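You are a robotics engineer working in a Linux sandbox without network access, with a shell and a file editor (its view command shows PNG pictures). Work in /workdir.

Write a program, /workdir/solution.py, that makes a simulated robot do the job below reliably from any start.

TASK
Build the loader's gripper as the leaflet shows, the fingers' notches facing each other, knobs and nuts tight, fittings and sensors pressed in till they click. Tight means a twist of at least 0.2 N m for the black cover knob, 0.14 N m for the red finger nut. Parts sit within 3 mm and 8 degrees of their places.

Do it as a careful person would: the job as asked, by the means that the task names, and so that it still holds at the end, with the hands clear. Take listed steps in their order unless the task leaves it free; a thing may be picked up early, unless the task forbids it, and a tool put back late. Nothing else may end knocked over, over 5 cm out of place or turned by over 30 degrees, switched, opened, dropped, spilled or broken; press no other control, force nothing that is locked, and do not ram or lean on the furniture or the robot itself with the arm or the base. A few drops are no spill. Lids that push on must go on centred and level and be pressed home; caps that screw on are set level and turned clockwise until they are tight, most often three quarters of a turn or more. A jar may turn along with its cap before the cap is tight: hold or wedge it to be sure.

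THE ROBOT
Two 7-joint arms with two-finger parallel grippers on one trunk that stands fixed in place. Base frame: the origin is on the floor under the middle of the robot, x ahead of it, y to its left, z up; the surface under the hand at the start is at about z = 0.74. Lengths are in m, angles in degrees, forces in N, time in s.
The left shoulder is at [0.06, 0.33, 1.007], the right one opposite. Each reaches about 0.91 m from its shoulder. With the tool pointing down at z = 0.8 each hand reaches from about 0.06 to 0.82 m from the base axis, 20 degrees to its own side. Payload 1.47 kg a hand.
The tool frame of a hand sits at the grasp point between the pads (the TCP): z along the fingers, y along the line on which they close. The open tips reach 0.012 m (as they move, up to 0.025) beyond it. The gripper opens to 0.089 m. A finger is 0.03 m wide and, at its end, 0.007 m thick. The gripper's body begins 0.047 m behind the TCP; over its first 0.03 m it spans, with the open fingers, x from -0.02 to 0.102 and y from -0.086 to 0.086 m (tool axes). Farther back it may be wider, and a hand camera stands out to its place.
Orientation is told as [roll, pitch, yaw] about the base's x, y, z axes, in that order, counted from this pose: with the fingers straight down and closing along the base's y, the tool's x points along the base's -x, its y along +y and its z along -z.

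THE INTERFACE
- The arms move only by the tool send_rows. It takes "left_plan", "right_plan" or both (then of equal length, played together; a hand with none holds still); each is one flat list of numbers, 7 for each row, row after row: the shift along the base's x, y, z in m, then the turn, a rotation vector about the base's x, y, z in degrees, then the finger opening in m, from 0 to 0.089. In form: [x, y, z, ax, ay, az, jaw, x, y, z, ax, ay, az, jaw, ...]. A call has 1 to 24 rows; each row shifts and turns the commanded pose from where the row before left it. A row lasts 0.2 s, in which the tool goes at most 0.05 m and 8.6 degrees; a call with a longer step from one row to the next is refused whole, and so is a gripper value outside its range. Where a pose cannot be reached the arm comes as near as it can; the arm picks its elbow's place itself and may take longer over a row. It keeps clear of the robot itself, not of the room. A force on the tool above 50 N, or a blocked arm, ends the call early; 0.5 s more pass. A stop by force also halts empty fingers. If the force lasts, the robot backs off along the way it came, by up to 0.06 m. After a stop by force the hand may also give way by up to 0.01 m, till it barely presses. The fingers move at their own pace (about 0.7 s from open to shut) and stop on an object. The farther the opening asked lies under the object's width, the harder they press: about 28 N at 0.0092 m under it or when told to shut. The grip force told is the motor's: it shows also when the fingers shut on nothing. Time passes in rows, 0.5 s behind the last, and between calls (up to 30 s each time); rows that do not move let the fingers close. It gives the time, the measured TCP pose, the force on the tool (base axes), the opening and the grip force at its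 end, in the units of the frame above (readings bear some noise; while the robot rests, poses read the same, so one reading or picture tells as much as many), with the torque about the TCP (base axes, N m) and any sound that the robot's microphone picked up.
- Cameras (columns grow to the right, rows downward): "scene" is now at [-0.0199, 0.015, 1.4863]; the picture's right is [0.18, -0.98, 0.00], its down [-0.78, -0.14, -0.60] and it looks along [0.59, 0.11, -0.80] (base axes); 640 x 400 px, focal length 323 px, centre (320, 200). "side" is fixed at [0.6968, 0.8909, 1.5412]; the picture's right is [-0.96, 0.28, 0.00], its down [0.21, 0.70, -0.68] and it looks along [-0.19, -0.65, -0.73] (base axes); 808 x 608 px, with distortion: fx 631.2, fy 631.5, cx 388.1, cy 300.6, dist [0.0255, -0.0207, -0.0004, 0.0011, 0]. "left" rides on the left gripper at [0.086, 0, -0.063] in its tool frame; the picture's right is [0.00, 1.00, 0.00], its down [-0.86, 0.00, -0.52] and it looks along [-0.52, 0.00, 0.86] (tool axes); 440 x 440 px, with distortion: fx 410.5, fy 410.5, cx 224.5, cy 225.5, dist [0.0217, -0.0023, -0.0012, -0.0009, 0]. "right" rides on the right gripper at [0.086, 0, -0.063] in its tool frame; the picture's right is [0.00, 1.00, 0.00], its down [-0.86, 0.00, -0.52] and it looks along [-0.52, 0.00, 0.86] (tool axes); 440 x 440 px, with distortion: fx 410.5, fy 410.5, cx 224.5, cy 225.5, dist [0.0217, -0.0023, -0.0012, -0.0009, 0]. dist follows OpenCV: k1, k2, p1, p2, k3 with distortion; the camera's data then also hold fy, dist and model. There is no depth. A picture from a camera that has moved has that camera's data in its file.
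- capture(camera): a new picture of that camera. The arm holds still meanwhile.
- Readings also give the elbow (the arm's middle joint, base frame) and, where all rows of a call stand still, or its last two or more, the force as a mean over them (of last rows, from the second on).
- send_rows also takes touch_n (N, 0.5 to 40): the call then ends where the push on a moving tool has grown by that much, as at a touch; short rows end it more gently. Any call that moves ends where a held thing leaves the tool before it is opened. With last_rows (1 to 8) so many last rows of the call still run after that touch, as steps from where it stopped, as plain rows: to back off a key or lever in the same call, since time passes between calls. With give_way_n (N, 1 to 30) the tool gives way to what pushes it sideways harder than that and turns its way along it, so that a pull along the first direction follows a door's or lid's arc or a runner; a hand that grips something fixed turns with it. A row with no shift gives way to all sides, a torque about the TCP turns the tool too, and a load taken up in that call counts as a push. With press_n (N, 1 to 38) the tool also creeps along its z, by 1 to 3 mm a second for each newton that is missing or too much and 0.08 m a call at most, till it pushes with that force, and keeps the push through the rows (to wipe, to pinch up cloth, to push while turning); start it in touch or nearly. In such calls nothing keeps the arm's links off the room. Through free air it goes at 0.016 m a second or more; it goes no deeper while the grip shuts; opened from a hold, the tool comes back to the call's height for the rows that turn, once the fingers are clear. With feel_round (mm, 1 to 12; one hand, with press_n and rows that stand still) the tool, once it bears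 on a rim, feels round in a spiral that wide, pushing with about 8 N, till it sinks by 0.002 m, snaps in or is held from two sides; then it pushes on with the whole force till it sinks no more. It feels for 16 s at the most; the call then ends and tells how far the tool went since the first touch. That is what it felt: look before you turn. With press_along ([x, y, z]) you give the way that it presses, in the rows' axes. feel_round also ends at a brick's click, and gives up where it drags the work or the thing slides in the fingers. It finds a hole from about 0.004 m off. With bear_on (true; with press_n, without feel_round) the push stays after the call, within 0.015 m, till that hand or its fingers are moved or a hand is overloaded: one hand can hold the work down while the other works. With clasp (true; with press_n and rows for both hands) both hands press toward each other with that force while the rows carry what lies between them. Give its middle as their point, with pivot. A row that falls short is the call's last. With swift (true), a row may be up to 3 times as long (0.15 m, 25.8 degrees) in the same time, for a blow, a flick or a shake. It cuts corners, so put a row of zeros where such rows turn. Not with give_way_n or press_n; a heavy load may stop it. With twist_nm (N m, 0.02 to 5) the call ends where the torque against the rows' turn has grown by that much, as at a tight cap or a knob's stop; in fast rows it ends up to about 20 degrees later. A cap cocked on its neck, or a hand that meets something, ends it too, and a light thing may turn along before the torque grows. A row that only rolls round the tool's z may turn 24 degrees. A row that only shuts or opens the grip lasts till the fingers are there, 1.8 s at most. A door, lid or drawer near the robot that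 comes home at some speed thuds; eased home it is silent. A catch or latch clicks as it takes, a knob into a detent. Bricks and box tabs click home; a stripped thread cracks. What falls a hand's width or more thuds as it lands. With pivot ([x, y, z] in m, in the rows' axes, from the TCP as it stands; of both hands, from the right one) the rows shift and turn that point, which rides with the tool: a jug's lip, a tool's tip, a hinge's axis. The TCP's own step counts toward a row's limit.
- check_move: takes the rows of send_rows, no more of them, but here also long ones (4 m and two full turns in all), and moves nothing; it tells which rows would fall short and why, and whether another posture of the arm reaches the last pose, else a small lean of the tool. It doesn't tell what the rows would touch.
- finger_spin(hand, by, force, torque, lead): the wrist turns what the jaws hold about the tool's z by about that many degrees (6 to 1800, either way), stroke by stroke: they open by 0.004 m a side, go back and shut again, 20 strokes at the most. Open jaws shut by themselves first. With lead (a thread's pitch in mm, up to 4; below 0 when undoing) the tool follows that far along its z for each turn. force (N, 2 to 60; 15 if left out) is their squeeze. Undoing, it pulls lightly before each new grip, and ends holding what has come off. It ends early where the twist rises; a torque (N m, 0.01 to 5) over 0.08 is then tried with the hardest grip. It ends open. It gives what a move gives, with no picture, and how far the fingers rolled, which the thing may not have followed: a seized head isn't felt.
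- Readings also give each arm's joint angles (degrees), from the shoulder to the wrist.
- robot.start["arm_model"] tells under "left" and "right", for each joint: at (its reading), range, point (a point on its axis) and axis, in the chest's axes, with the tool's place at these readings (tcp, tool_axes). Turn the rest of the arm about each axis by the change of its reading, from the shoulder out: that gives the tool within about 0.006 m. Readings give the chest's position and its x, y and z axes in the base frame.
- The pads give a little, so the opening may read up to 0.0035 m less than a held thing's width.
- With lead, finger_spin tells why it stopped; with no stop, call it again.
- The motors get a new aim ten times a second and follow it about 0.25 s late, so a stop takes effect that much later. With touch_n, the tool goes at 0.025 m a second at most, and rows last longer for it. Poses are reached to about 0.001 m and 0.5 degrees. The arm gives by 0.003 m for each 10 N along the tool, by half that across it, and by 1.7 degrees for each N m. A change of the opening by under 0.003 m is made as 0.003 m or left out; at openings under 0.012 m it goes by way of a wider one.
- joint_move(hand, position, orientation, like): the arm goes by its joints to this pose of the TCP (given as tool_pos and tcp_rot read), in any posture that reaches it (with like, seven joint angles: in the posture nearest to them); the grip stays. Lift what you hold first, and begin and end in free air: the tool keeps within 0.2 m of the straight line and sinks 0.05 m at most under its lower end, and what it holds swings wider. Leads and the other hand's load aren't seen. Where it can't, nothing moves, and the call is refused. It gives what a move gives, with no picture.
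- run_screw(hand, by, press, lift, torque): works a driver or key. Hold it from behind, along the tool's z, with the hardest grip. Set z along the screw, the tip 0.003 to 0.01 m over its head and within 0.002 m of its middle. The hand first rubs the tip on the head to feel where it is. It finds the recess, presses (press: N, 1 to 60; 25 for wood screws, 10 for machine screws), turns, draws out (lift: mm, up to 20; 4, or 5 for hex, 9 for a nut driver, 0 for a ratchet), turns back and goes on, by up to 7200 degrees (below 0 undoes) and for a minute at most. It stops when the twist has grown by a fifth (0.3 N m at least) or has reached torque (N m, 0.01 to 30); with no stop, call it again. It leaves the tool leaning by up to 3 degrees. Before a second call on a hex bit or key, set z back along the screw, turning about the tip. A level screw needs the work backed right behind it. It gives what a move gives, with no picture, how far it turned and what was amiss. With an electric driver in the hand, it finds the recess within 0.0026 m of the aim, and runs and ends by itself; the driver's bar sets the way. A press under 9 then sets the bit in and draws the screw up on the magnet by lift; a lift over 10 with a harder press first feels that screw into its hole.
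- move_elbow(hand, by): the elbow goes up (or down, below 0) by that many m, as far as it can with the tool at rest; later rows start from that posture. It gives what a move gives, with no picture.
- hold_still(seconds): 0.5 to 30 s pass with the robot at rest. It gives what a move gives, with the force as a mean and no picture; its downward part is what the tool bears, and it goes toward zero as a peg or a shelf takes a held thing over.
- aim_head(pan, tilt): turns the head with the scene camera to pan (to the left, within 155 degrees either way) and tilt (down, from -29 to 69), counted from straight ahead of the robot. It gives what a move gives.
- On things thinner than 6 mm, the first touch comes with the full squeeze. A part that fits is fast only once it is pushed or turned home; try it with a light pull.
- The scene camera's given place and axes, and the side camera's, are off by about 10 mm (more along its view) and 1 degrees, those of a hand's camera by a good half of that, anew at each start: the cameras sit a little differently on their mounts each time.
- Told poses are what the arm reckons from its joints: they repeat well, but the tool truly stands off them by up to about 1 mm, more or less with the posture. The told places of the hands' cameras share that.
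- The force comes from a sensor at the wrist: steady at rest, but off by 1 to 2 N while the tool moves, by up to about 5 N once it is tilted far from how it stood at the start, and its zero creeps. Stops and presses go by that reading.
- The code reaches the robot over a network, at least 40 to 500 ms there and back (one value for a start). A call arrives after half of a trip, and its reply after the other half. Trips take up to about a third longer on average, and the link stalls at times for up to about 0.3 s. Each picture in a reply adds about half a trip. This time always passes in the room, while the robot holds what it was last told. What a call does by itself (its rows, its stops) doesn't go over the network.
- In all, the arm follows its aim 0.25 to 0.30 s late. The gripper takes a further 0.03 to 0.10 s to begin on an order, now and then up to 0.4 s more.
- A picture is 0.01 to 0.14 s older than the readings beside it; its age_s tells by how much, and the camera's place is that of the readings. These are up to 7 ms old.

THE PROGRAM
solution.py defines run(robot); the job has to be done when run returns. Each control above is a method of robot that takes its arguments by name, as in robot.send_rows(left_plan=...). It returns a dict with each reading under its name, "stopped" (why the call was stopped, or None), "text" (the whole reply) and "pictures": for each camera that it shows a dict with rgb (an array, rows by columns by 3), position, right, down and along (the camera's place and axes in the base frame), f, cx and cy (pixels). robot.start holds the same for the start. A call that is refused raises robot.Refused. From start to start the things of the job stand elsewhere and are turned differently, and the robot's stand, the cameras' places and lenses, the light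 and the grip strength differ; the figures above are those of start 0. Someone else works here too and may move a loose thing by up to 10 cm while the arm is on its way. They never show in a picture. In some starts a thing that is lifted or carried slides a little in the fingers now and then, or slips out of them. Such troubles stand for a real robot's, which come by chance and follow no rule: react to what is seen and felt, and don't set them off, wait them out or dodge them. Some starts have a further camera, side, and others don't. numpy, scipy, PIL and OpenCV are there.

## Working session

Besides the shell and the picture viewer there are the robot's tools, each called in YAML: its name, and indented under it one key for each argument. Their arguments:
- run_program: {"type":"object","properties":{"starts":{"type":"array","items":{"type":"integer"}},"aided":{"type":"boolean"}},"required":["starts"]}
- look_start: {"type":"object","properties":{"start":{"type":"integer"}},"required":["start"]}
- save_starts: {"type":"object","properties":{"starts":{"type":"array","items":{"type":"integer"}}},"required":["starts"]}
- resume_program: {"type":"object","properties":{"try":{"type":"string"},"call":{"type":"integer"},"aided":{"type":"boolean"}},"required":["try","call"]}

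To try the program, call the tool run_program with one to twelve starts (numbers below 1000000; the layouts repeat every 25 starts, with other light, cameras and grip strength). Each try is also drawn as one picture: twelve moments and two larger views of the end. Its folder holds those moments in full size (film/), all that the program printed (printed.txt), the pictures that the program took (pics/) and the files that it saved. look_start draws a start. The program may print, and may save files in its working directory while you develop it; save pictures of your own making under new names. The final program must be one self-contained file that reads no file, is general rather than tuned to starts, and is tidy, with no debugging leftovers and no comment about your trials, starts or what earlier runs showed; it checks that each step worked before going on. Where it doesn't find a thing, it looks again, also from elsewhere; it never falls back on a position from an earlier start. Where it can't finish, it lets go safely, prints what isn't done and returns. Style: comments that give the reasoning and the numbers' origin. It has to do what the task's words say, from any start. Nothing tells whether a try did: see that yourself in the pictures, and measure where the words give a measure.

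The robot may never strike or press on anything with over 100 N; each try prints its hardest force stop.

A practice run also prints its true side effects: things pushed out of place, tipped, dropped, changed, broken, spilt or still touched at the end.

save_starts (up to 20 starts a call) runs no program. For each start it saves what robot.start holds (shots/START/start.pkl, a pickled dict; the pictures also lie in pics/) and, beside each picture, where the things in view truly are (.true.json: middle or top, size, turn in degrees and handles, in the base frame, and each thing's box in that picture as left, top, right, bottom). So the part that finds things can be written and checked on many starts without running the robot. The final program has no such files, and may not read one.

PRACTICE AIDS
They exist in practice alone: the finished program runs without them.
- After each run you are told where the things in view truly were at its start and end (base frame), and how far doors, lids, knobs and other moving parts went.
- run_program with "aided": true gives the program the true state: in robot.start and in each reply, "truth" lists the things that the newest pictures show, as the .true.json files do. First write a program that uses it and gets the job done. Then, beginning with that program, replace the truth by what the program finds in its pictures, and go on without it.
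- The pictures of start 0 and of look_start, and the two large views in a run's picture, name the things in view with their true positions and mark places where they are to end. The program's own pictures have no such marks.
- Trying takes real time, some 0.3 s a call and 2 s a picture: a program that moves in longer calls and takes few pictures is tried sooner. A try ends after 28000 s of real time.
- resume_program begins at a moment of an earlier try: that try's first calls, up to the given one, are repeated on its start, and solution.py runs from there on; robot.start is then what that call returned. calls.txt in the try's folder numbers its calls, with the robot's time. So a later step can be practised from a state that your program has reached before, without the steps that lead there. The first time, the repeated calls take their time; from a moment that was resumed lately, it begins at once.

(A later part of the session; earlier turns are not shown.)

```bash
cd /workdir && cat src/80_job.py
```

```text
# --------------------------------------------------------------------------
# The job
# --------------------------------------------------------------------------

LOOKING_DOWN = 31  # the pitch at which a hand's camera looks straight down
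THREAD_LEAD = {KNOB: 1.25 * MM, NUT: 1.0 * MM}  # M8 and M6
# Openings relative to a part's width: a grip of about 12 N, the full 28 N, and room to turn round it.
LIGHT, FIRM, CLEAR = 4 * MM, 12 * MM, 9 * MM


def eye_pose(target, distance, yaw, pitch=LOOKING_DOWN):
    """The tool pose whose camera looks at the target from that distance."""
    axes = tool_axes(yaw, pitch)
    return pose(np.array(target) - axes @ apply(CAMERA, (0, 0, distance)), axes)


class Load:
    """A part in the hand: its pose in the tool frame, the opening that holds it, and where it can be put back."""

    def __init__(self, kind, local, width, refuge):
        self.kind, self.local, self.width, self.refuge = kind, local, width, refuge
        self.lean = None  # of the hand at the first look


class Job:
    def __init__(self, robot):
        self.robot = robot
        self.arms = [Arm(robot, hand) for hand in HANDS]
        self.scene = None
        self.steps = leaflet_steps()
        self.surveys = 0

    @property
    def clicked(self):
        """Whether a click was heard since the last part was fetched."""
        return any(arm.clicked for arm in self.arms)

    # ---- getting about

    def travel(self, arm, target, jaw=None):
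        """Goes to the target; where no direct way is clear, by way of a plain posture in front of the shoulder."""
        if self.go_direct(arm, target, jaw):
            return
        plain = pose((0.45, 0.2 * arm.side, TABLE + 0.2), tool_axes(180))
        log("  VIA")  #DEV
        if not self.go_direct(arm, plain, None):
            plain = raised(plain, 0.06)  # a free move by the joints may sink by 0.05 m
            arm.rise(max(0.0, plain[2, 3] - arm.aim[2, 3]))
            arm.follow([pose(plain[:3, 3], arm.aim[:3, :3])])
            self.unfold(arm, plain)
        if not self.go_direct(arm, target, jaw):
            raise Trouble("there is no clear way")

    @staticmethod
    def unfold(arm, target):
        """High over the mat, goes from an odd posture, like that of the start, to the one with the elbow up.

        Where the robot refuses that move, rows cover the shift first, and then the turn too.
        """
        joints = arm.kinematics.solve([target])[0][0]
        for stop in (pose(target[:3, 3], arm.aim[:3, :3]), target):
            if arm.move_by_joints(target, joints):
                return
            arm.follow([stop])
        arm.move_by_joints(target, joints)

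    def go_direct(self, arm, target, jaw):
        """Goes by way of the postures between, as high as the map asks for; False if there is no such way."""
        joints, short = arm.kinematics.solve([target], spare=3)
        if short[0] > MM:
            raise Trouble("a pose is out of reach")
        distance, _ = apart(arm.aim, target)
        count = int(max(2, distance / 0.012, np.abs(joints[0] - arm.joints).max() / 4)) + 1
        postures = np.linspace(arm.joints, joints[0], count)
        path, shares = arm.kinematics.forward(np.radians(postures))[0], np.linspace(0, 1, count)
        for end, wanted, weights in ((0, arm.aim, 1 - shares), (-1, target, shares)):  # the model is a little off
            shift, twist = wanted[:3, 3] - path[end, :3, 3], turn_vector(wanted[:3, :3] @ path[end, :3, :3].T)
            path[:, :3, 3] += np.outer(weights, shift)
            path[:, :3, :3] = turn(np.outer(weights, twist)) @ path[:, :3, :3]
        if self.scene:
            path, postures = self.clear_path(arm, path, postures, jaw)
        if path is None:
            return False
        if path[0, 2, 3] > arm.aim[2, 3] + 2 * MM:
            arm.move(path[0], 0.02)
        if jaw is not None and abs(jaw - arm.jaw) > 0.1 * MM:
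            arm.set_jaw(jaw)
        arm.follow_postures(path, postures)
        if path[-1, 2, 3] > target[2, 3] + 0.1 * MM:
            arm.follow([target], shift=0.015)
        return True

    def clear_path(self, arm, path, postures, jaw):
        """Lifts a path over what is in its way. Tall things stand at the back, where the arm
        cannot reach over them, so there the path draws back toward the robot instead."""
        heights = self.scene.heights()
        widths = sorted(round(w, 3) for w in (arm.jaw, arm.jaw if jaw is None else jaw))
        points = np.concatenate(hand_points(*([round(arm.width, 3)] * 2 if arm.load else widths)))[::2]
        if arm.load:
            points = np.r_[points, apply(arm.load.local, arm.load.kind.skin[::11])]
        best = (np.inf, None, None)
        for back, aside in [(0, 0), *itertools.product((0.05, 0.11, 0.2), (0, 0.5, -0.5))]:
            detour = path.copy()
            detour[:, :2, 3] += np.outer(np.clip(path[:, 0, 3] - 0.5, 0, back), (-1, aside))
            out, home = arm.line(path[0], detour[0], 0.012), arm.line(detour[-1], path[-1], 0.012)
            detour = np.array([path[0], *out, *detour[1:], *home])
            detour[:, 2, 3] = heights.safe_levels(detour, points)
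            near = np.pad(postures, ((len(out), len(home)), (0, 0)), "edge")
            joints, short = arm.kinematics.solve(detour, 0, near)
            # The model is good to 6 mm, so a path that falls short by that much is a last choice.
            cost = detour[:, 2, 3].max() - path[[0, -1], 2, 3].max() + back + 40 * short.max()
            if cost < best[0] and short.max() < 8 * MM and arm.kinematics.bulge(joints) < 6 * MM:
                best = (cost, detour, joints)
            if best[0] < 0.07:
                break
        return best[1:]

    @staticmethod
    def parking(arm):
        return eye_pose((0.42, 0.5 * arm.side, TABLE), 0.42, 180)

    def park(self, arm):
        if apart(arm.aim, self.parking(arm))[0] > 0.02:
            self.travel(arm, self.parking(arm), WIDE_OPEN)

    def make_way(self, arm):
        for other in self.arms:
            if other is not arm:
                self.park(other)

    # ---- looking

    def sweep(self, arm, shift=(0, 0), yaw=180):
        """Six views of this arm's half of the mat; from 0.42 m up each covers 0.45 m square."""
        self.make_way(arm)
        views = []
        for x, y in ((0.42, 0.5), (0.75, 0.5), (0.75, 0.28), (0.75, 0.06), (0.42, 0.06), (0.42, 0.28)):
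            target = eye_pose((x + shift[0], (y + shift[1]) * arm.side, TABLE), 0.42, yaw)
            if apart(arm.aim, target)[0] > 0.01:
                self.travel(arm, target, WIDE_OPEN)
            views.append(arm.look())
        return views

    def sight_body(self, arm, body):
        """Views of the body from several sides, which also calibrate this hand's camera."""
        self.make_way(arm)
        middle = apply(body, BODY.middle)
        sightings = []
        for distance, way in ((0.34, 0), (0.25, 1), (0.25, -1)):
            ways = np.array(list(itertools.product((65, 45, 25), (5, 15, 25, 35, 45))))
            options = [eye_pose(middle, distance, 180 + way * turned, pitch) for turned, pitch in ways]
            costs = arm.kinematics.strain(options) + (ways @ (-1, 1) / 25 if way else np.abs(ways[:, 1] - 30) / 10)
            if not np.isfinite(costs.min()):
                continue
            self.travel(arm, options[costs.argmin()])
            view = arm.look()
            support, T = body_sighting(view, body)
            if support > 0.55:
                T = fit(view, BODY.shape, T, pose(middle), (10, 10, 10, 3, 3, 3), 2 * MM)
                sightings.append((arm.hand, view.told, inverse(view.pose) @ T))
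            log("sighting", arm.hand, support)  #DEV
        if len(sightings) < 2:
            raise Trouble(f"the {arm.hand} camera does not make out the body")
        return sightings

    def survey(self):
        for arm in self.arms:
            self.unfold(arm, self.parking(arm))
        for shift in ((0, 0), (-0.06, -0.08)):
            views = {arm: self.sweep(arm, shift) for arm in self.arms}
            support, seen = max((find_body(view) for own in views.values() for view in own), key=lambda entry: entry[0])
            if support > 0.35:
                break
        else:
            raise Trouble("the gripper's body was not found")
        body = flat_pose(*seen[:2, 3], TABLE, yaw_of(seen))
        sightings = [entry for arm in self.arms[::-1] for entry in self.sight_body(arm, body)]
        body, mounts = calibrate(sightings, body)
        self.scene = Scene(body)
        for arm in self.arms:
            arm.mount = mounts[arm.hand]
            for view in views[arm]:
                view.remount(arm.mount)
        self.take_stock([view for own in views.values() for view in own])

    def take_stock(self, views):
        self.scene.things = [thing for thing in self.scene.things if thing.fixed]
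        for view in views:
            self.scene.notice(view, LOOSE_KINDS + WOODEN_KINDS, newer=False)
        for view in views:
            self.scene.carve(view)
        log("stock", *[f"\n  {t.kind.name} {t.merit:.2f} {(t.middle * 1000).round()} {yaw_of(t.pose):.0f}" for t in sorted(self.scene.things, key=lambda t: t.kind.name)])  #DEV

    def view_of(self, arms, target, least, pitches, near=None, unlike=()):
        """Looks at a target from at least that far, at the first pitch that suits, in a pose
        like `near` and from another side than the views `unlike`. Gives the arm and the view."""
        heights = self.scene.heights()
        options, costs = [], []
        for extra, rank, yaw in itertools.product((0, 0.05, 0.1, 0.18), range(len(pitches)), range(0, 360, 15)):
            options.append(eye_pose(target, least + extra, yaw, pitches[rank]))
            costs.append(extra * 20 + rank + (0 if near is None else apart(options[-1], near)[1] / 120))
        options, points = np.array(options), np.concatenate(hand_points(WIDE_OPEN, WIDE_OPEN))[::2]
        costs = np.where(heights.gaps(heights.wide, options, points) > 0.012, costs, np.inf)
        sight_lines = -(options @ CAMERA)[:, :3, 2]
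        rays = target + sight_lines[:, None] * np.arange(0.02, 0.12, 0.005)[:, None]
        costs += 0.5 * Stack(self.scene.solids()).contains(rays).sum(1)
        for view in unlike:
            costs += 10 * np.exp(-np.linalg.norm(sight_lines + view.pose[:3, 2], axis=1) / 0.4)
        costs = np.array([costs + arm.kinematics.strain(options) for arm in arms])
        if not np.isfinite(costs.min()):
            raise Trouble("there is no room to look from")
        which, option = np.unravel_index(costs.argmin(), costs.shape)
        arm = arms[which]
        self.make_way(arm)
        self.travel(arm, options[option], WIDE_OPEN)
        return arm, arm.look()

    def look_over(self, thing, plan, least, pitches):
        """Looks down on where a thing was seen and updates the scene; gives what is found of its kind."""
        arms, near = ([plan.arm], thing.pose @ plan.grasp.taking) if plan else (self.arms, None)
        _, view = self.view_of(arms, (*thing.middle[:2], self.scene.level), least, pitches, near)
        found = self.scene.notice(view)
        self.scene.carve(view)
        return [other for other in found if other.kind is thing.kind]

    def choose(self, step):
        """The known part that suits the step best: plainly seen, on the step's side, and free to take."""
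        side = np.sign(step.place(self.scene)[1, 3] - self.scene.body.pose[1, 3])
        known, choices = self.scene.loose(step.kind), []
        for thing in sorted(known, key=lambda thing: -side * thing.middle[1] - 3 * min(thing.merit, 0.4)):
            plan = plan_for(self.scene, self.arms, thing, step)
            if plan.final:
                return thing, plan
            choices.append((thing, plan))
        return min(choices, key=lambda choice: 1 + choice[1].shoves if choice[1] else 3)

    def restock(self, kind):
        """Surveys the mat anew for a part that is missing, from other places each time."""
        self.surveys += 1
        shift = ((0.05, -0.08), (-0.05, 0.06), (0, 0))[self.surveys % 3]
        views = [view for arm in self.arms for view in self.sweep(arm, shift)]
        self.take_stock(views)
        if not self.scene.loose(kind):
            # Odd light may have changed its colour. By outline alone a part has a merit over 0.4, clutter under 0.3.
            found = [thing for view in views for thing in self.scene.detect(view.colour_blind(), (kind,))]
            log("BLIND", [(round(t.merit, 2), t.middle) for t in found])  #DEV
            self.scene.things += sorted((thing for thing in found if thing.merit > 0.35), key=lambda t: -t.merit)[:1]
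        if not self.scene.loose(kind):
            spots = [spot for view in views for spot in self.scene.strays(view, kind)
                     if 0.25 < spot[0] < self.scene.body.pose[0, 3] + 0.3 and abs(spot[1]) < 0.65]
            log("strays", np.array(spots))  #DEV
            if spots:  # it may be there, but not in its usual rest
                self.scene.lost = Thing(kind, pose(spots[self.surveys % len(spots)]))
            raise Trouble(f"no {kind.name} is to be seen lying on the mat")

    def locate(self, step):
        """A part for the step, freshly seen from near by, and the plan for it."""
        for _ in range(4):
            if not self.scene.loose(step.kind):
                self.restock(step.kind)
            thing, plan = self.choose(step)
            # From 0.4 m the view takes in the 10 cm by which someone may have moved the part.
            found = (self.look_over(thing, plan, 0.2 + step.kind.radius, (LOOKING_DOWN, 42))
                     or self.look_over(thing, plan, 0.4, (20, 42, LOOKING_DOWN)))
            if found:
                thing = min(found, key=lambda other: np.linalg.norm(other.middle - thing.middle))
                plan = plan_for(self.scene, self.arms, thing, step)
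                if not plan:
                    self.scene.lost = thing
                    raise Trouble(f"no way was found to take the {step.kind.name}")
                return thing, plan
            if thing in self.scene.things:
                self.scene.things.remove(thing)
        raise Trouble(f"no {step.kind.name} was found where it had been seen")

    def hunt(self):
        """Looks for the lost part from three sides: from near by if its whereabouts are in the
        scene, else from far enough to take in where it may have bounced. True if it shows."""
        scene, lost = self.scene, self.scene.lost
        # A right pose has a merit of about 1, a wrong one up to 0.7. From afar a hint will do.
        target, distance, reach, least = lost.middle, 0.18 + 0.8 * lost.kind.radius, 0.025, 0.72
        if lost not in scene.things:
            target[2], distance, reach, least = scene.heights().exact[cells_of(target)], 0.33, 0.14, 0.58
        arm, view = self.view_of(self.arms, target, distance, (LOOKING_DOWN, 42, 20))
< truncated lines 287-441 >
...end = arm.corrected(tool)
        enough = step.mouth - 0.6 * MM if step.twist else step.drop + 2.5 * MM
        # A light touch finds the seat. Mouths have lead-ins 2 mm wide, down which a firmer push guides the part.
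        for push in (4, 10, 12):
            rows, height = [], arm.aim[2, 3] - tool[2, 3]
            while height > -2 * MM:
                # A stop takes 0.25 s to act, so the rows are short wherever a touch is likely.
                height -= 3 * MM if step.drop + 5.5 * MM < height < step.mouth - 6 * MM else 0.8 * MM
                rows.append(raised(end, height))
            arm.play(rows, touch_n=push)
            log("    left", push, (arm.tool - tool)[:3, 3] @ tool[:3, :3] * 1000 * (1, 1, 0), (arm.tool - tool)[2, 3] * 1000, arm.force)  #DEV
            if arm.tool[2, 3] - tool[2, 3] < enough:
                return True
            end[:2, 3] = arm.tool[:2, 3]  # the next push goes on from where this one has guided the part
        # A knob or nut that resists a light pull has caught its thread after all.
        return bool(step.twist) and arm.move(raised(arm.aim, 3 * MM), 0.6 * MM, touch_n=4)

    def insert(self, arm, step):
        """Brings the part that the arm holds into its place; gives the tool's pose with the part fully home."""
        hover = step.top + (0.022 if step.parent else 0.014)
        self.travel(arm, raised(step.seat(self.scene) @ inverse(arm.load.local), hover))
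        # Later tries go a lead-in's width to each side.
        for aside in ((0, 0), (0, 0), (-2, 0), (2, 0), (0, 2), (0, -2)):
            view = arm.look()
            self.see_load(arm, view)
            error = self.see_place(arm, view, step)
            tool = error @ step.seat(self.scene) @ inverse(arm.load.local)
            tool = shifted(tool, turn((0, 0, yaw_of(tool))) @ (*aside, 0) * MM)
            arm.move(raised(tool, step.top + 8 * MM), 8 * MM)
            if self.lower_in(arm, step, tool):
                return tool
            arm.rise(tool[2, 3] + hover - arm.aim[2, 3])
        raise Trouble(f"the {step.name} does not go in")

    def screw(self, arm, step, seated):
        """Runs a knob or nut down its stud, stroke by stroke, and tightens it. The fingers end open round it."""
        load, arm.load = arm.load, None
        grip, lead = step.kind.grip, THREAD_LEAD[step.kind]
        # Across the pads the part is centred, whatever the camera says.
        axis = apply(arm.tool, load.local[:3, 3] * (abs(load.local[0, 3]) > 1.5 * MM, 0, 1))
        axis[2] = (seated @ load.local)[2, 3] + grip.middle[2] - grip.depth + tip_reach(grip.width)
        height = arm.tool[2, 3] - seated[2, 3]

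        def clockwise(start, angles):
            return [flat_pose(*axis, -angle) @ pose(-axis) @ start for angle in angles]

        def room():
            return 168 - arm.kinematics.sense * arm.joints[6]

        def regrip():
            """Back by whole lobes of the knob, and toward where the stud pulled the hand."""
            axis[:2] += np.clip(0.1 * arm.force[:2], -1, 1) * MM
            arm.set_jaw(load.width + CLEAR)
            arm.aim = raised(arm.aim, (arm.tool - arm.aim)[2, 3])  # rolling rows follow the thread by themselves
            upright = pose(axis + max(height, 0) * UP, tool_axes(yaw_of(arm.tool) + 180))
            arm.move(upright)
            arm.play(clockwise(upright, -22.5 * np.arange(1, 2 * int((335 - room()) / 45) + 1)))
            arm.set_jaw(load.width - LIGHT)
            if arm.width < load.width - 3 * MM:
                raise Trouble(f"the {step.name} is no longer between the fingers")

        for stroke in range(16):  # about 7 strokes of 315 degrees bring it down
            before = arm.joints[6]
            pace = 15 if stroke else 8  # the first grip may be askew, and only a pure roll may go fast
            if room() < 30 or not arm.play(clockwise(arm.aim, np.arange(pace, room(), pace)), twist_nm=0.08):
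                height -= lead * abs(arm.joints[6] - before) / 360
                regrip()
                continue
            height -= lead * abs(arm.joints[6] - before) / 360
            if room() < 70:
                regrip()
            # The sensor's zero is off by a few hundredths, so the aim is half as much again as is asked for.
            arm.set_jaw(load.width - FIRM)
            twists = []
            while len(twists) < 12 and max(twists, default=0) < 1.5 * step.twist:
                arm.play(clockwise(arm.aim, (2, 4)))
                twists.append(arm.moment[2])
            arm.set_jaw(load.width + CLEAR)
            log("    twists", np.array(twists), arm.moment[2], "height", height * 1000, stroke)  #DEV
            if max(twists) - arm.moment[2] > 1.15 * step.twist:
                return
            regrip()
        raise Trouble(f"the {step.name} does not get tight")

    def centre_slide(self, arm, step):
        """With the fingers round its nut, pushes a rack back to the middle of its slot."""
        place = step.parent.place(self.scene)
        for _ in range(3):
            self.see_place(arm, arm.look(), step)
            off = (step.parent.thing.pose - place)[:3, 3] @ place[:3, 0]
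            if abs(off) < 0.9 * MM:
                return
            log("    centring", off * 1000)  #DEV
            arm.set_jaw(step.kind.grip.width - LIGHT)
            arm.move(shifted(arm.aim, -off * place[:3, 0]), 1 * MM)
            arm.set_jaw(step.kind.grip.width + CLEAR)

    def press(self, step):
        """Presses on the part's top with the shut fingers till it clicks: plugs need up to 30 N. Gives the arm."""
        top = apply(step.place(self.scene), (0, 0, step.kind.shape.bounds()[1, 2]))
        options = [pose(top - axes[:, 2] * tip_reach(0), axes) for axes in
                   [tool_axes(yaw_of(self.scene.body.pose) + yaw) for yaw in range(0, 360, 15)]]
        crowding = self.scene.heights(without=step.thing).crowding(options, 0.0, 0.0)
        costs = np.array([arm.kinematics.strain(options, HEADROOM) + 5 * np.linalg.norm(arm.tool[:3, 3] - top)
                          for arm in self.arms]) + crowding
        which, option = np.unravel_index(costs.argmin(), costs.shape)
        arm, tool = self.arms[which], options[option]
        self.make_way(arm)
        self.travel(arm, raised(tool, 0.014), 0.0)
        arm.move(arm.corrected(tool), 1 * MM, touch_n=3)
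        for _ in range(10):
            if self.clicked or arm.force[2] > 34 or arm.tool[2, 3] < tool[2, 3] - 4 * MM:
                break
            arm.move(raised(arm.aim, -3 * MM), 1 * MM)  # about 7 N more
        log("    pressed", self.clicked, (arm.tool[2, 3] - tool[2, 3]) * 1000, arm.force)  #DEV
        arm.move(raised(tool, 0.03), 0.01)
        if not self.clicked:
            raise Trouble(f"the {step.name} did not click")
        return arm

    def examine(self, arm, view, step):
        """How the view shows the step's part: the support and its pose."""
        error = self.see_place(arm, view, step)
        seat, shape = error @ step.seat(self.scene), step.kind.shape
        others = self.scene.solids([step.thing], error)
        # It sits on its guide, so a miss is mostly one of height or lean. Only a rack is free to slide.
        slack = (2, 2, 0.5, 1, 1, 2) if step.kind is RACK else (0.6, 0.6, 2, 2, 2, 5)
        starts = [(0, 0, z, 0, 0, 0) for z in np.arange(0, step.mouth / MM + 2, 4)]
        starts += [(0, 0, 0, 0, 0, yaw) for yaw in (-20, 20) if step.kind in (KNOB, FITTING)]
        support, T = best_fit(view, shape, seat, pose(apply(seat, step.kind.middle)), slack, 2.5 * MM, starts, others)
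        off = inverse(seat) @ T  #DEV
        log("    sits", step.name, support, off[:3, 3] * 1000, turn_vector(off[:3, :3]))  #DEV
        log_fit(view, step.kind, T)  #DEV
        return support, inverse(error) @ T

    def confirm(self, arm, step, higher=0.0):
        """Checks that the part sits in its place, or up to so much higher; gives its pose.

        The first look is from where `arm` stands; a doubt is settled from other sides.
        """
        thing, views = step.thing, []
        for _ in range(3):
            if arm and not views:
                views.append(arm.look())
            else:
                arm, view = self.view_of([arm] if arm else self.arms, thing.middle, 0.18, (5, 15, 25), unlike=views)
                views.append(view)
            support, T = self.examine(arm, views[-1], step)
            if support > 0.55 and step.accepts(self.scene, T, higher):
                if thing.kind is RACK:
                    thing.pose = flat_pose(*T[:2, 3], thing.pose[2, 3], yaw_of(T))
                return T
        thing.pose, thing.fixed, step.thing, self.scene.lost = T, False, None, thing
        raise Trouble(f"the {step.name} does not sit in its place")

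    # ---- the steps

    def fetch(self, step):
        """Takes a part for the step, by way of other spots if need be; gives the arm that holds it."""
        for arm in self.arms:
            arm.clicked = False
        for _ in range(5):
            thing, plan = self.locate(step)
            if plan.final:
                log("  plan", plan.arm.hand, plan.cost, tilt_of(thing.pose @ plan.grasp.taking), plan.goal[:3, 3], plan.grasp.opening)  #DEV
                self.pick(thing, plan)
                step.alike = inverse(step.place(self.scene)) @ plan.goal
                return plan.arm
            thing = self.relocate(thing, plan)
            thing.pose = step.kind.settled(thing.pose, self.scene.level)
        raise Trouble(f"the {step.kind.name} could not be brought within reach")

    def rescue(self, step):
        """Finds the lost part and, unless it has fallen into its place, lays it in its usual rest on the mat."""
        scene, kind = self.scene, step.kind
        for _ in range(8):
            near_by = scene.lost in scene.things
            if not self.hunt():
                if not near_by:
                    scene.lost = None  # a survey of the whole mat will follow
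                    return
            elif near_by:
                thing = scene.lost
                if step.accepts(scene, thing.pose, step.mouth if step.twist else step.drop * step.clicks):
                    scene.forget(thing)
                    return self.put_in_place(step)
                settled = kind.settled(thing.pose, scene.level)
                on_mat = thing.middle[2] < apply(settled, kind.middle)[2] + 2.5 * MM
                if on_mat and kind.tipped_by(thing.pose[2, :3]) < 7:
                    scene.forget(thing)
                    return scene.things.append(Thing(kind, settled))
                plan = plan_righting(scene, self.arms, thing) or plan_shove(scene, self.arms, thing)
                if not plan:
                    raise Trouble(f"no way was found to free the {kind.name}")
                scene.lost = self.relocate(thing, plan)
        raise Trouble(f"the {kind.name} could not be laid the right way up")

    def put_in_place(self, step):
        step.thing = Thing(step.kind, step.seat(self.scene), fixed=True)
        self.scene.things.append(step.thing)

    def take_on_stud(self, step):
        """Grips a knob or nut anew whose screwing was broken off; gives the arm and its pose when home."""
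        T, kind = self.confirm(None, step, step.mouth), step.kind
        thing, heights = step.thing, self.scene.heights(without=step.thing)
        thing.pose = T = flat_pose(*T[:3, 3], yaw_of(T))
        plan = best_move(self.arms, kind, T, grasps_of(self.scene, kind, T, heights), [T], heights, step.lean)
        if not plan:
            raise Trouble(f"there is no room to grip the {step.name}")
        self.pick(thing, plan)
        return plan.arm, raised(plan.arm.tool, step.seat(self.scene)[2, 3] - T[2, 3])

    def mount(self, step):
        """Does a step, or what is left of it."""
        arm = None
        if self.scene.lost:
            self.rescue(step)
        if not step.thing or step.twist:
            if step.thing:
                arm, seated = self.take_on_stud(step)
            else:
                arm = self.fetch(step)
                seated = self.insert(arm, step)
            self.put_in_place(step)
            if step.twist:
                self.screw(arm, step, seated)
                if step.parent:
                    self.centre_slide(arm, step)
            else:
                self.let_go(arm)
            arm.rise(0.045)
        if step.clicks:
            self.confirm(arm, step, step.drop + 2 * MM)
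            arm = self.press(step)
        self.confirm(arm, step)
        step.done = True

    def recover(self):
        """Brings both hands, empty, into free air."""
        for arm in self.arms:
            load = arm.load
            if load and arm.gripping:
                refuge, load.refuge = load.refuge, None  # should the way there fail, it is set down where it is
                self.scene.lost = self.set_down(arm, refuge)
            elif load:
                log("SLIP", load.kind.name, arm.tool[:3, 3], load.refuge[:3, 3] if load.refuge is not None else None)  #DEV
                self.scene.lost, arm.load = Thing(load.kind, arm.tool @ load.local), None
            elif arm.gripping:
                arm.set_jaw(arm.width + CLEAR)
            if self.scene and arm.tool[2, 3] < self.scene.level + 0.15:
                arm.rise(0.04)
            arm.move_by_joints(arm.tool, arm.joints)  # this sets the commanded pose anew

    def persist(self, action, *arguments):
        """Tries an action up to eight times; True once it has worked."""
        for attempt in range(8):
            try:
                if attempt:
                    self.recover()
                if attempt in (3, 5):  # a fresh approach, in case the arms' postures are to blame
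                    self.withdraw()
                action(*arguments)
                return True
            except Exception as trouble:  # also a refused call, or a fit that an odd picture upsets
                print(f"Trouble: {trouble}")
                log("TROUBLE", trouble, "" if isinstance(trouble, Trouble) else __import__("traceback").format_exc())  #DEV
        return False

    def withdraw(self):
        self.recover()
        for arm in self.arms:
            self.park(arm)

    def build(self):
        """Works through the leaflet until a step fails, then lets go and draws the hands back."""
        if dev_restore(self) or self.persist(self.survey):  #DEV
        if self.persist(self.survey):  #FINAL
            for step in self.steps:
                if step.thing: step.done = True; continue  #DEV
                if dev_save(self, step): break  #DEV
                if not self.persist(self.mount, step):
                    break
        self.persist(self.withdraw)
        left = [step.name for step in self.steps if not step.done]
        print(f"Not done: {', '.join(left)}." if left else "The gripper is built.")


def run(robot):
    Job(robot).build()
```

```bash
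cd /workdir && sed -n 1045,1110p runs/042_start152/log.txt | cut -c1-260
```

```text
    #724 t=1217.7 r joints [  4.  13.   2. 116.   4.  41. -39.] [ 604.8 -271.3  896.6] [3.7, 9.8, -137.4] e [-0.1 -0.4 -0. ] F [ 0.2  0.2 -0.4] Mz 0 w 0.0887 [  5  13   1 116   4  41 -40]
    #725 t=1219.9 r joints [ -9.  -8.  -4. 144.  17.  26. -49.] [ 503.3 -420.7  897. ] [3.7, 19.6, -158.5] e [0.8 1.3 0.4] F [ 0.  -0.6 -0.5] Mz 0.04 w 0.0887 [ -6  -8  -8 144  16  26 -48]
    #726 t=1221.7 r joints [-11. -12.  -6. 147.  18.  26. -49.] [ 484.9 -437.8  905.2] [3.4, 20.9, -161.2] e [ 0.1 -0.1  0.2] F [ 0.3 -0.3 -0.5] Mz 0.03 w 0.0887 [ -7 -12  -9 147  16  26 -48]
    #727 t=1223.0 r joints [-21. -33.  -7. 150.  15.  41. -44.] [ 421.6 -480.2 1001.7] [1.5, 27.1, -172.4] e [-0.4  0.2  0.8] F [-0.1 -0.2 -0.4] Mz 0.03 w 0.0887 [-21 -33  -7 150  16  41 -44]
    #728 t=1224.1 r joints [-28. -44.  -7. 148.  15.  51. -42.] [ 379.7 -499.9 1062.2] [0.2, 31.2, -179.8] e [0.2 0.1 0.5] F [ 0.2 -0.2 -0.3] Mz 0.06 w 0.0887 [-28 -44  -7 148  15  50 -42]
    #729 t=1225.4 l joints [-17. -32.  -7. 154.  19.  32. -46.] [435.1 459.2 979. ] [-1.9, 30.0, 171.3] e [-0.3 -0.6 -0.5] F [ 0.9 -0.9 -0.5] Mz 0.04 w 0.0887 [-18 -32  -5 154  21  32 -47]
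    #730 t=1226.6 l joints [ -4. -19. -10. 155.  28.  18. -53.] [472.8 420.9 916.1] [-2.9, 29.6, 165.3] e [-0.3  0.   0.5] F [ 0.9 -0.4 -0.8] Mz 0 w 0.0887 [ -4 -19 -10 155  28  18 -52]
    #731 t=1228.0 l joints [  9.  -9. -15. 153.  42.  10. -65.] [494.  393.2 875.2] [-3.6, 29.2, 161.4] e [ 0.1 -0.3 -0. ] F [ 0.5 -1.  -0.4] Mz 0.04 w 0.0887 [  8  -9 -14 153  42  10 -64]
    #732 t=1229.1 l joints [ 13.  -6. -16. 152.  49.   9. -71.] [500.7 383.3 864.2] [-3.5, 29.3, 160.2] e [ 0.2 -0.3  0.2] F [ 0.7 -1.  -0.5] Mz 0.03 w 0.0887 [ 12  -6 -15 152  50   9 -70]
    #733 t=1230.5 l joints [ 15.  11.   9. 134.  32.   9. -53.] [566.  130.  863.3] [-5.0, 28.5, 134.3] e [-0.  -1.2 -0.7] F [ 1.  -1.  -0.3] Mz -0.02 w 0.0887 [ 15  11   8 134  31   9 -52]
    #734 t=1231.9 l joints [ 44.  25.  12. 114.  18.  12. -35.] [ 413.8 -201.8  861.6] [-0.6, 30.5, 106.9] e [-0.2 -0.9  0.1] F [ 0.9 -0.9 -0.4] Mz -0.08 w 0.0887 [ 43  26  14 114  15  12 -33]
    #735 t=1233.6 l joints [ 47.  26.  13. 113.  17.  12. -34.] [ 390.7 -222.6  860.8] [-0.2, 31.0, 105.1] e [ 0.9  0.6 -0.7] F [ 0.9 -1.  -0.6] Mz -0.09 w 0.0887 [ 45  26  14 113  14  12 -32]
    #736 pic left
      seen sensor [ 501.413  -276.053   748.5186] -67.86 0.6943 0.4608
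      seen fitting [ 399.3727 -262.9757  748.1692] -160.9 0.8374 0.6882
  plan left 10.23 60 [0.5701 0.0751 0.758 ] 0.0308
    #737 t=1236.6 l 1  [ 389.9 -222.9  861.1] [-0.2, 31.1, 105.1] e [ 0.1  0.4 -0.4] F [ 1.1 -0.8 -0.5] Mz -0.1 w 0.0303 [ 46  26  14 114  14  11 -32]
    #738 t=1238.0 l joints [ 51.  35.  12. 105.   3.  19.  -8.] [ 358.7 -248.5  804.4] [6.0, 21.3, 116.7] e [ 0.3 -0.6 -0.2] F [ 0.9 -0.9 -0.5] Mz -0.09 w 0.0303 [ 51  35  12 105   2  20  -7]
    #739 t=1239.8 l joints [ 61.  41.   7.  88. -19.  47.  40.] [ 336.7 -255.1  803.9] [-5.3, 9.7, 140.8] e [ 0.2  0.4 -0.7] F [ 0.6 -1.  -0.5] Mz -0.01 w 0.0303 [ 61  41   8  88 -20  47  41]
    #740 t=1241.3 l joints [ 70.  49.   4.  76. -37.  63.  76.] [ 355.2 -252.2  804.2] [-18.8, 23.0, 160.6] e [ 0.2  0.3 -0.4] F [ 0.6 -0.6 -0.6] Mz 0.03 w 0.0303 [ 70  48   3  76 -36  63  75]
joint_move refused left [ 0.3745 -0.2599  0.802 ] [-16.6035  46.3036 178.6164] [ 76.3528  57.4441  -0.0067  66.3494 -50.9239  73.2461 105.3345] it found no way there; nothing moved
    #742 t=1243.6 l 4  [ 374.7 -259.9  801.6] [-16.5, 46.3, 178.5] e [ 0.2 -0.  -0.4] F [ 0.5 -0.9 -0.6] Mz 0.11 w 0.0303 [ 68  58  15  66 -63  79 108]
joint_move refused left [ 0.3801 -0.2697  0.7977] [   0.       60.     -160.8878] [ 80.      64.5477  -1.9597  59.6839 -59.0268  78.8779 123.2287] it found no way there; nothing moved
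    #744 t=1244.8 l 3  [ 374.6 -259.8  802. ] [-16.6, 46.2, 178.4] e [-5.5  9.8  4.3] F [ 0.6 -1.  -0.6] Mz 0.11 w 0.0303 [ 68  58  15  66 -63  79 108] left hand out of reach, approached as far as the arm can: row 1 (row 1: the arm would meet the other arm; sh
TROUBLE the left arm fell short 
    #745 t=1246.5 l 3  [ 374.3 -259.9  842.2] [-16.6, 46.2, 178.4] e [-5.8  9.7  4.5] F [ 0.6 -0.9 -0.7] Mz 0.1 w 0.0303 [ 60  57  30  66 -72  87 108]
    #746 t=1247.4 l joints [ 60.  57.  30.  66. -72.  87. 108.] [ 374.4 -259.9  842. ] [-16.6, 46.2, 178.4] e [ 0.1  0.  -0.2] F [ 0.5 -1.  -0.7] Mz 0.1 w 0.0303 [ 60  57  30  66 -72  87 108]
    #747 t=1248.2 r joints [-28. -44.  -7. 148.  15.  50. -42.] [ 379.7 -500.  1061.6] [0.1, 31.0, -179.8] e [ 0.  -0.1 -0.6] F [-0.3  0.  -0.4] Mz 0.04 w 0.0887 [-28 -44  -7 148  15  51 -42]
    #748 t=1253.0 l 1  [ 374.5 -259.9  842. ] [-16.6, 46.2, 178.4] e [ 0.2  0.  -0.2] F [ 0.4 -1.  -0.7] Mz 0.1 w 0.0884 [ 60  57  30  66 -72  87 108]
    #749 t=1255.4 l joints [  5.   9.   6. 131. -29.  39.  29.] [530.7 283.7 842.9] [-16.3, 7.2, 174.6] e [-0.3  0.2  0.7] F [ 0.5 -1.2 -0.3] Mz 0.02 w 0.0884 [  5   9   6 131 -29  39  29]
    #750 t=1257.5 l joints [ -6.   0.   4. 143. -18.  27.  10.] [496.7 361.9 842.2] [-9.2, 9.3, 176.0] e [ 0.7 -0.5  0. ] F [ 0.5 -1.  -0.7] Mz 0 w 0.0884 [ -4   0   2 143 -18  28  10]
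    #751 t=1258.9 l joints [-13. -20.  -1. 149.   1.  35. -17.] [453.  426.  930.4] [-3.4, 15.5, 177.5] e [ 0.  -0.5  0.2] F [ 0.5 -1.1 -0.6] Mz 0.02 w 0.0884 [-13 -20  -2 149   1  36 -17]
    #752 t=1260.2 l joints [-24. -39.  -6. 149.  12.  47. -36.] [ 400.2  482.4 1026.6] [-0.3, 26.4, 179.3] e [ 0.6 -0.5 -0.3] F [ 0.6 -0.9 -0.3] Mz 0.03 w 0.0884 [-24 -39  -5 149  12  47 -36]
    #753 t=1261.3 l joints [-28. -44.  -7. 148.  15.  51. -42.] [ 380.   499.2 1061.7] [0.0, 31.0, -179.7] e [ 0.6 -0.8  0. ] F [ 0.8 -0.9 -0.4] Mz 0.05 w 0.0884 [-28 -44  -7 148  15  50 -41]
    #754 t=1262.6 r joints [ -9. -37. -14. 162.  26.  32. -59.] [ 410.8 -417.   946.3] [-1.5, 32.7, -161.9] e [ 0.5  0.2 -0.6] F [ 0.2 -0.5 -0.6] Mz 0.05 w 0.0887 [-10 -37 -12 162  27  32 -60]
    #755 t=1263.9 r joints [ 11. -29. -23. 168.  38.  18. -76.] [ 407.9 -361.3  874.3] [-1.1, 32.9, -150.9] e [ 0.1  0.3 -0.6] F [ 0.  -0.5 -0.2] Mz 0.04 w 0.0887 [ 10 -29 -23 168  38  18 -76]
    #756 t=1264.9 r joints [ 16. -28. -26. 170.  41.  16. -80.] [ 403.3 -344.4  861.7] [-1.1, 32.9, -147.4] e [ 0.5 -0.2  0.2] F [0.3 0.1 0. ] Mz 0.01 w 0.0887 [ 16 -28 -25 169  41  16 -80]
    #757 t=1265.9 r joints [ 15. -35. -18. 174.  34.  21. -77.] [ 370.9 -292.   861.4] [0.4, 31.0, -135.0] e [ 0.4 -0.2 -0.1] F [ 0.2  0.  -0.6] Mz 0 w 0.0887 [ 14 -36 -17 174  35  21 -77]
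    #758 pic right
      seen sensor [ 499.7758 -276.2149  748.5186] -67.94 0.6684 0.4996
      seen fitting [ 397.8866 -263.3727  748.1692] -161 0.7696 0.6871
  relocate right  8.113 0 0 [ 0.3979 -0.2634  0.7482] [0.45   0.     0.7482] 0
    #759 t=1269.2 r 1  [ 370.5 -291.5  861.4] [0.3, 31.1, -135.1] e [ 0.1  0.3 -0.1] F [ 0.1  0.2 -0.6] Mz -0.01 w 0.0309 [ 15 -36 -17 174  35  21 -77]
    #760 t=1270.9 r joints [ 15. -10.  -8. 163.  17.  20. -36.] [ 387.1 -278.1  798.7] [-4.0, 9.6, -152.1] e [0.4 0.1 0.2] F [-0.1 -0.1 -0.1] Mz -0.01 w 0.0309 [ 14 -10  -6 163  18  20 -37]
    #761 t=1272.3 r joints [ 11.  -5.  -0. 156.  -0.  29.  -8.] [ 391.7 -265.9  797. ] [0.1, 0.1, -161.0] e [ 0.1 -0.4  0.2] F [-0.1  0.2 -0.2] Mz 0 w 0.0309 [  9  -5   2 156   0  30  -8]
    #762 pic right
    pregrasp fitting 0.815 [ 0.5945 -1.1998  0.    ] -0.1009
    #763 t=1273.6 r 2  [ 392.2 -265.9  779.1] [0.0, 0.1, -160.9] e [0.1 0.1 0.3] F [0.  0.4 0.2] Mz 0 w 0.0309 [  9  -2   2 156   0  26  -8]
    #764 t=1275.7 r 7 {'touch_n': 5} [ 392.4 -266.6  767.4] [0.0, 0.1, -160.9] e [0.2 0.1 0.6] F [ 0.5 -0.2 -0.1] Mz 0 w 0.0309 [  9   1   2 156   0  23  -8]
    #765 t=1276.8 r 1  [ 392.4 -266.6  767.4] [0.0, 0.1, -160.9] e [0.2 0.1 0.6] F [ 0.2 -0.4  0. ] Mz 0 w 0.0187 [  9   1   2 156   0  23  -8]
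    #766 t=1278.0 r 2  [ 391.4 -267.   797.3] [0.0, 0.1, -160.9] e [-0.8 -0.3  0.1] F [-0.2  0.1 -0.6] Mz -0.01 w 0.0187 [  9  -6   2 156   0  30  -8]
    #767 t=1280.2 r joints [ 35.  17.   0. 127.  -0.  36.   7.] [450.4 -56.9 798.5] [0.0, 0.2, -152.0] e [ 0.  -0.4  1.3] F [ 0.   0.1 -0.1] Mz -0.01 w 0.0187 [ 34  16   2 127  -1  37   8]
    #768 t=1282.0 r joints [ 40.  21.  -0. 120.  -0.  39.  10.] [444.6  -3.4 796.8] [0.0, 0.0, -149.8] e [ 0.2 -0.2 -0.4] F [ 0.1  0.  -0.5] Mz 0 w 0.0187 [ 40  21   1 120   0  39  10]
    #769 t=1282.9 r 1  [444.2  -3.5 785.6] [-0.1, 0.1, -149.8] e [-0.2 -0.3  0.2] F [ 0.  -0.2 -0.7] Mz -0.01 w 0.0187 [ 40  22   1 120   0  37  10]
    #770 t=1286.5 r 18 {'touch_n': 3} [444.4  -3.8 767.2] [-0.1, 0.1, -149.8] e [-0.  -0.6  7.8] F [ 0.4 -0.1  0.3] Mz 0 w 0.0187 [ 40  25   1 121   0  35  10] stopped in row 15 (right hand): the force on the tool changed by as much as was asked; the commanded
    #771 t=1287.6 r 1  [444.4  -3.8 767.2] [-0.1, 0.0, -149.8] e [0. 0. 0.] F [ 0.2 -0.1  0.1] Mz 0 w 0.0265 [ 40  25   1 121   0  35  10]
    #772 t=1288.9 r 3  [444.   -3.8 806.8] [-0.1, 0.1, -149.8] e [-0.4  0.  -0.4] F [ 0.2 -0.2 -0.7] Mz -0.01 w 0.0265 [ 39  20   1 120   0  40  10]
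    #773 t=1290.8 r 1  [444.3  -3.6 807.6] [0.0, 0.0, -149.8] e [-0.1  0.2  0.4] F [ 0.1 -0.1 -0.6] Mz 0 w 0.0887 [ 39  20   1 120   0  40  10]
    #774 t=1292.2 r joints [ 42.  14.   2. 135.  24.  15. -19.] [422.2  18.  807.6] [-8.3, 16.3, -141.1] e [-0.6  0.5  0.4] F [ 0.1  0.  -0.1] Mz -0.01 w 0.0887 [ 43  14   1 135  25  16 -19]
    #775 t=1293.4 r joints [ 42.  13.   5. 139.  38.   7. -33.] [421.2   9.7 807.3] [-7.1, 21.7, -139.4] e [-0.1 -0.1  0.1] F [ 0.  -0.2 -0.1] Mz -0.02 w 0.0887 [ 39  13   7 140  34   7 -29]
    #776 t=1294.5 r joints [ 47.  -0.  -0. 150.  42.  -1. -41.] [421.4 -29.3 862.1] [-0.4, 30.9, -135.1] e [0.4 0.2 0.6] F [ 0.3  0.2 -0.3] Mz 0 w 0.0887 [ 35   0  11 150  42   0 -40]
    #777 pic right
      seen fitting [449.4958   0.1525 748.1692] -149.9 0.8291 0.7367
  plan right 8.082 60 [0.5701 0.0751 0.758 ] 0.0308
    #778 t=1296.4 r 1  [421.2 -29.4 861. ] [0.0, 31.2, -135.0] e [ 0.2  0.1 -0.5] F [ 0.2 -0.2 -0.1] Mz 0.01 w 0.0309 [ 36   0  11 150  44  -1 -43]
    #779 t=1298.2 r joints [ 47.  26.   1. 150.  26. -44. -10.] [457.  -29.6 800.2] [7.9, 46.7, -144.8] e [ 0.5 -0.5  0.1] F [ 0.3 -0.1 -0.2] Mz 0.05 w 0.0309 [ 47  26   2 150  27 -44 -11]
```

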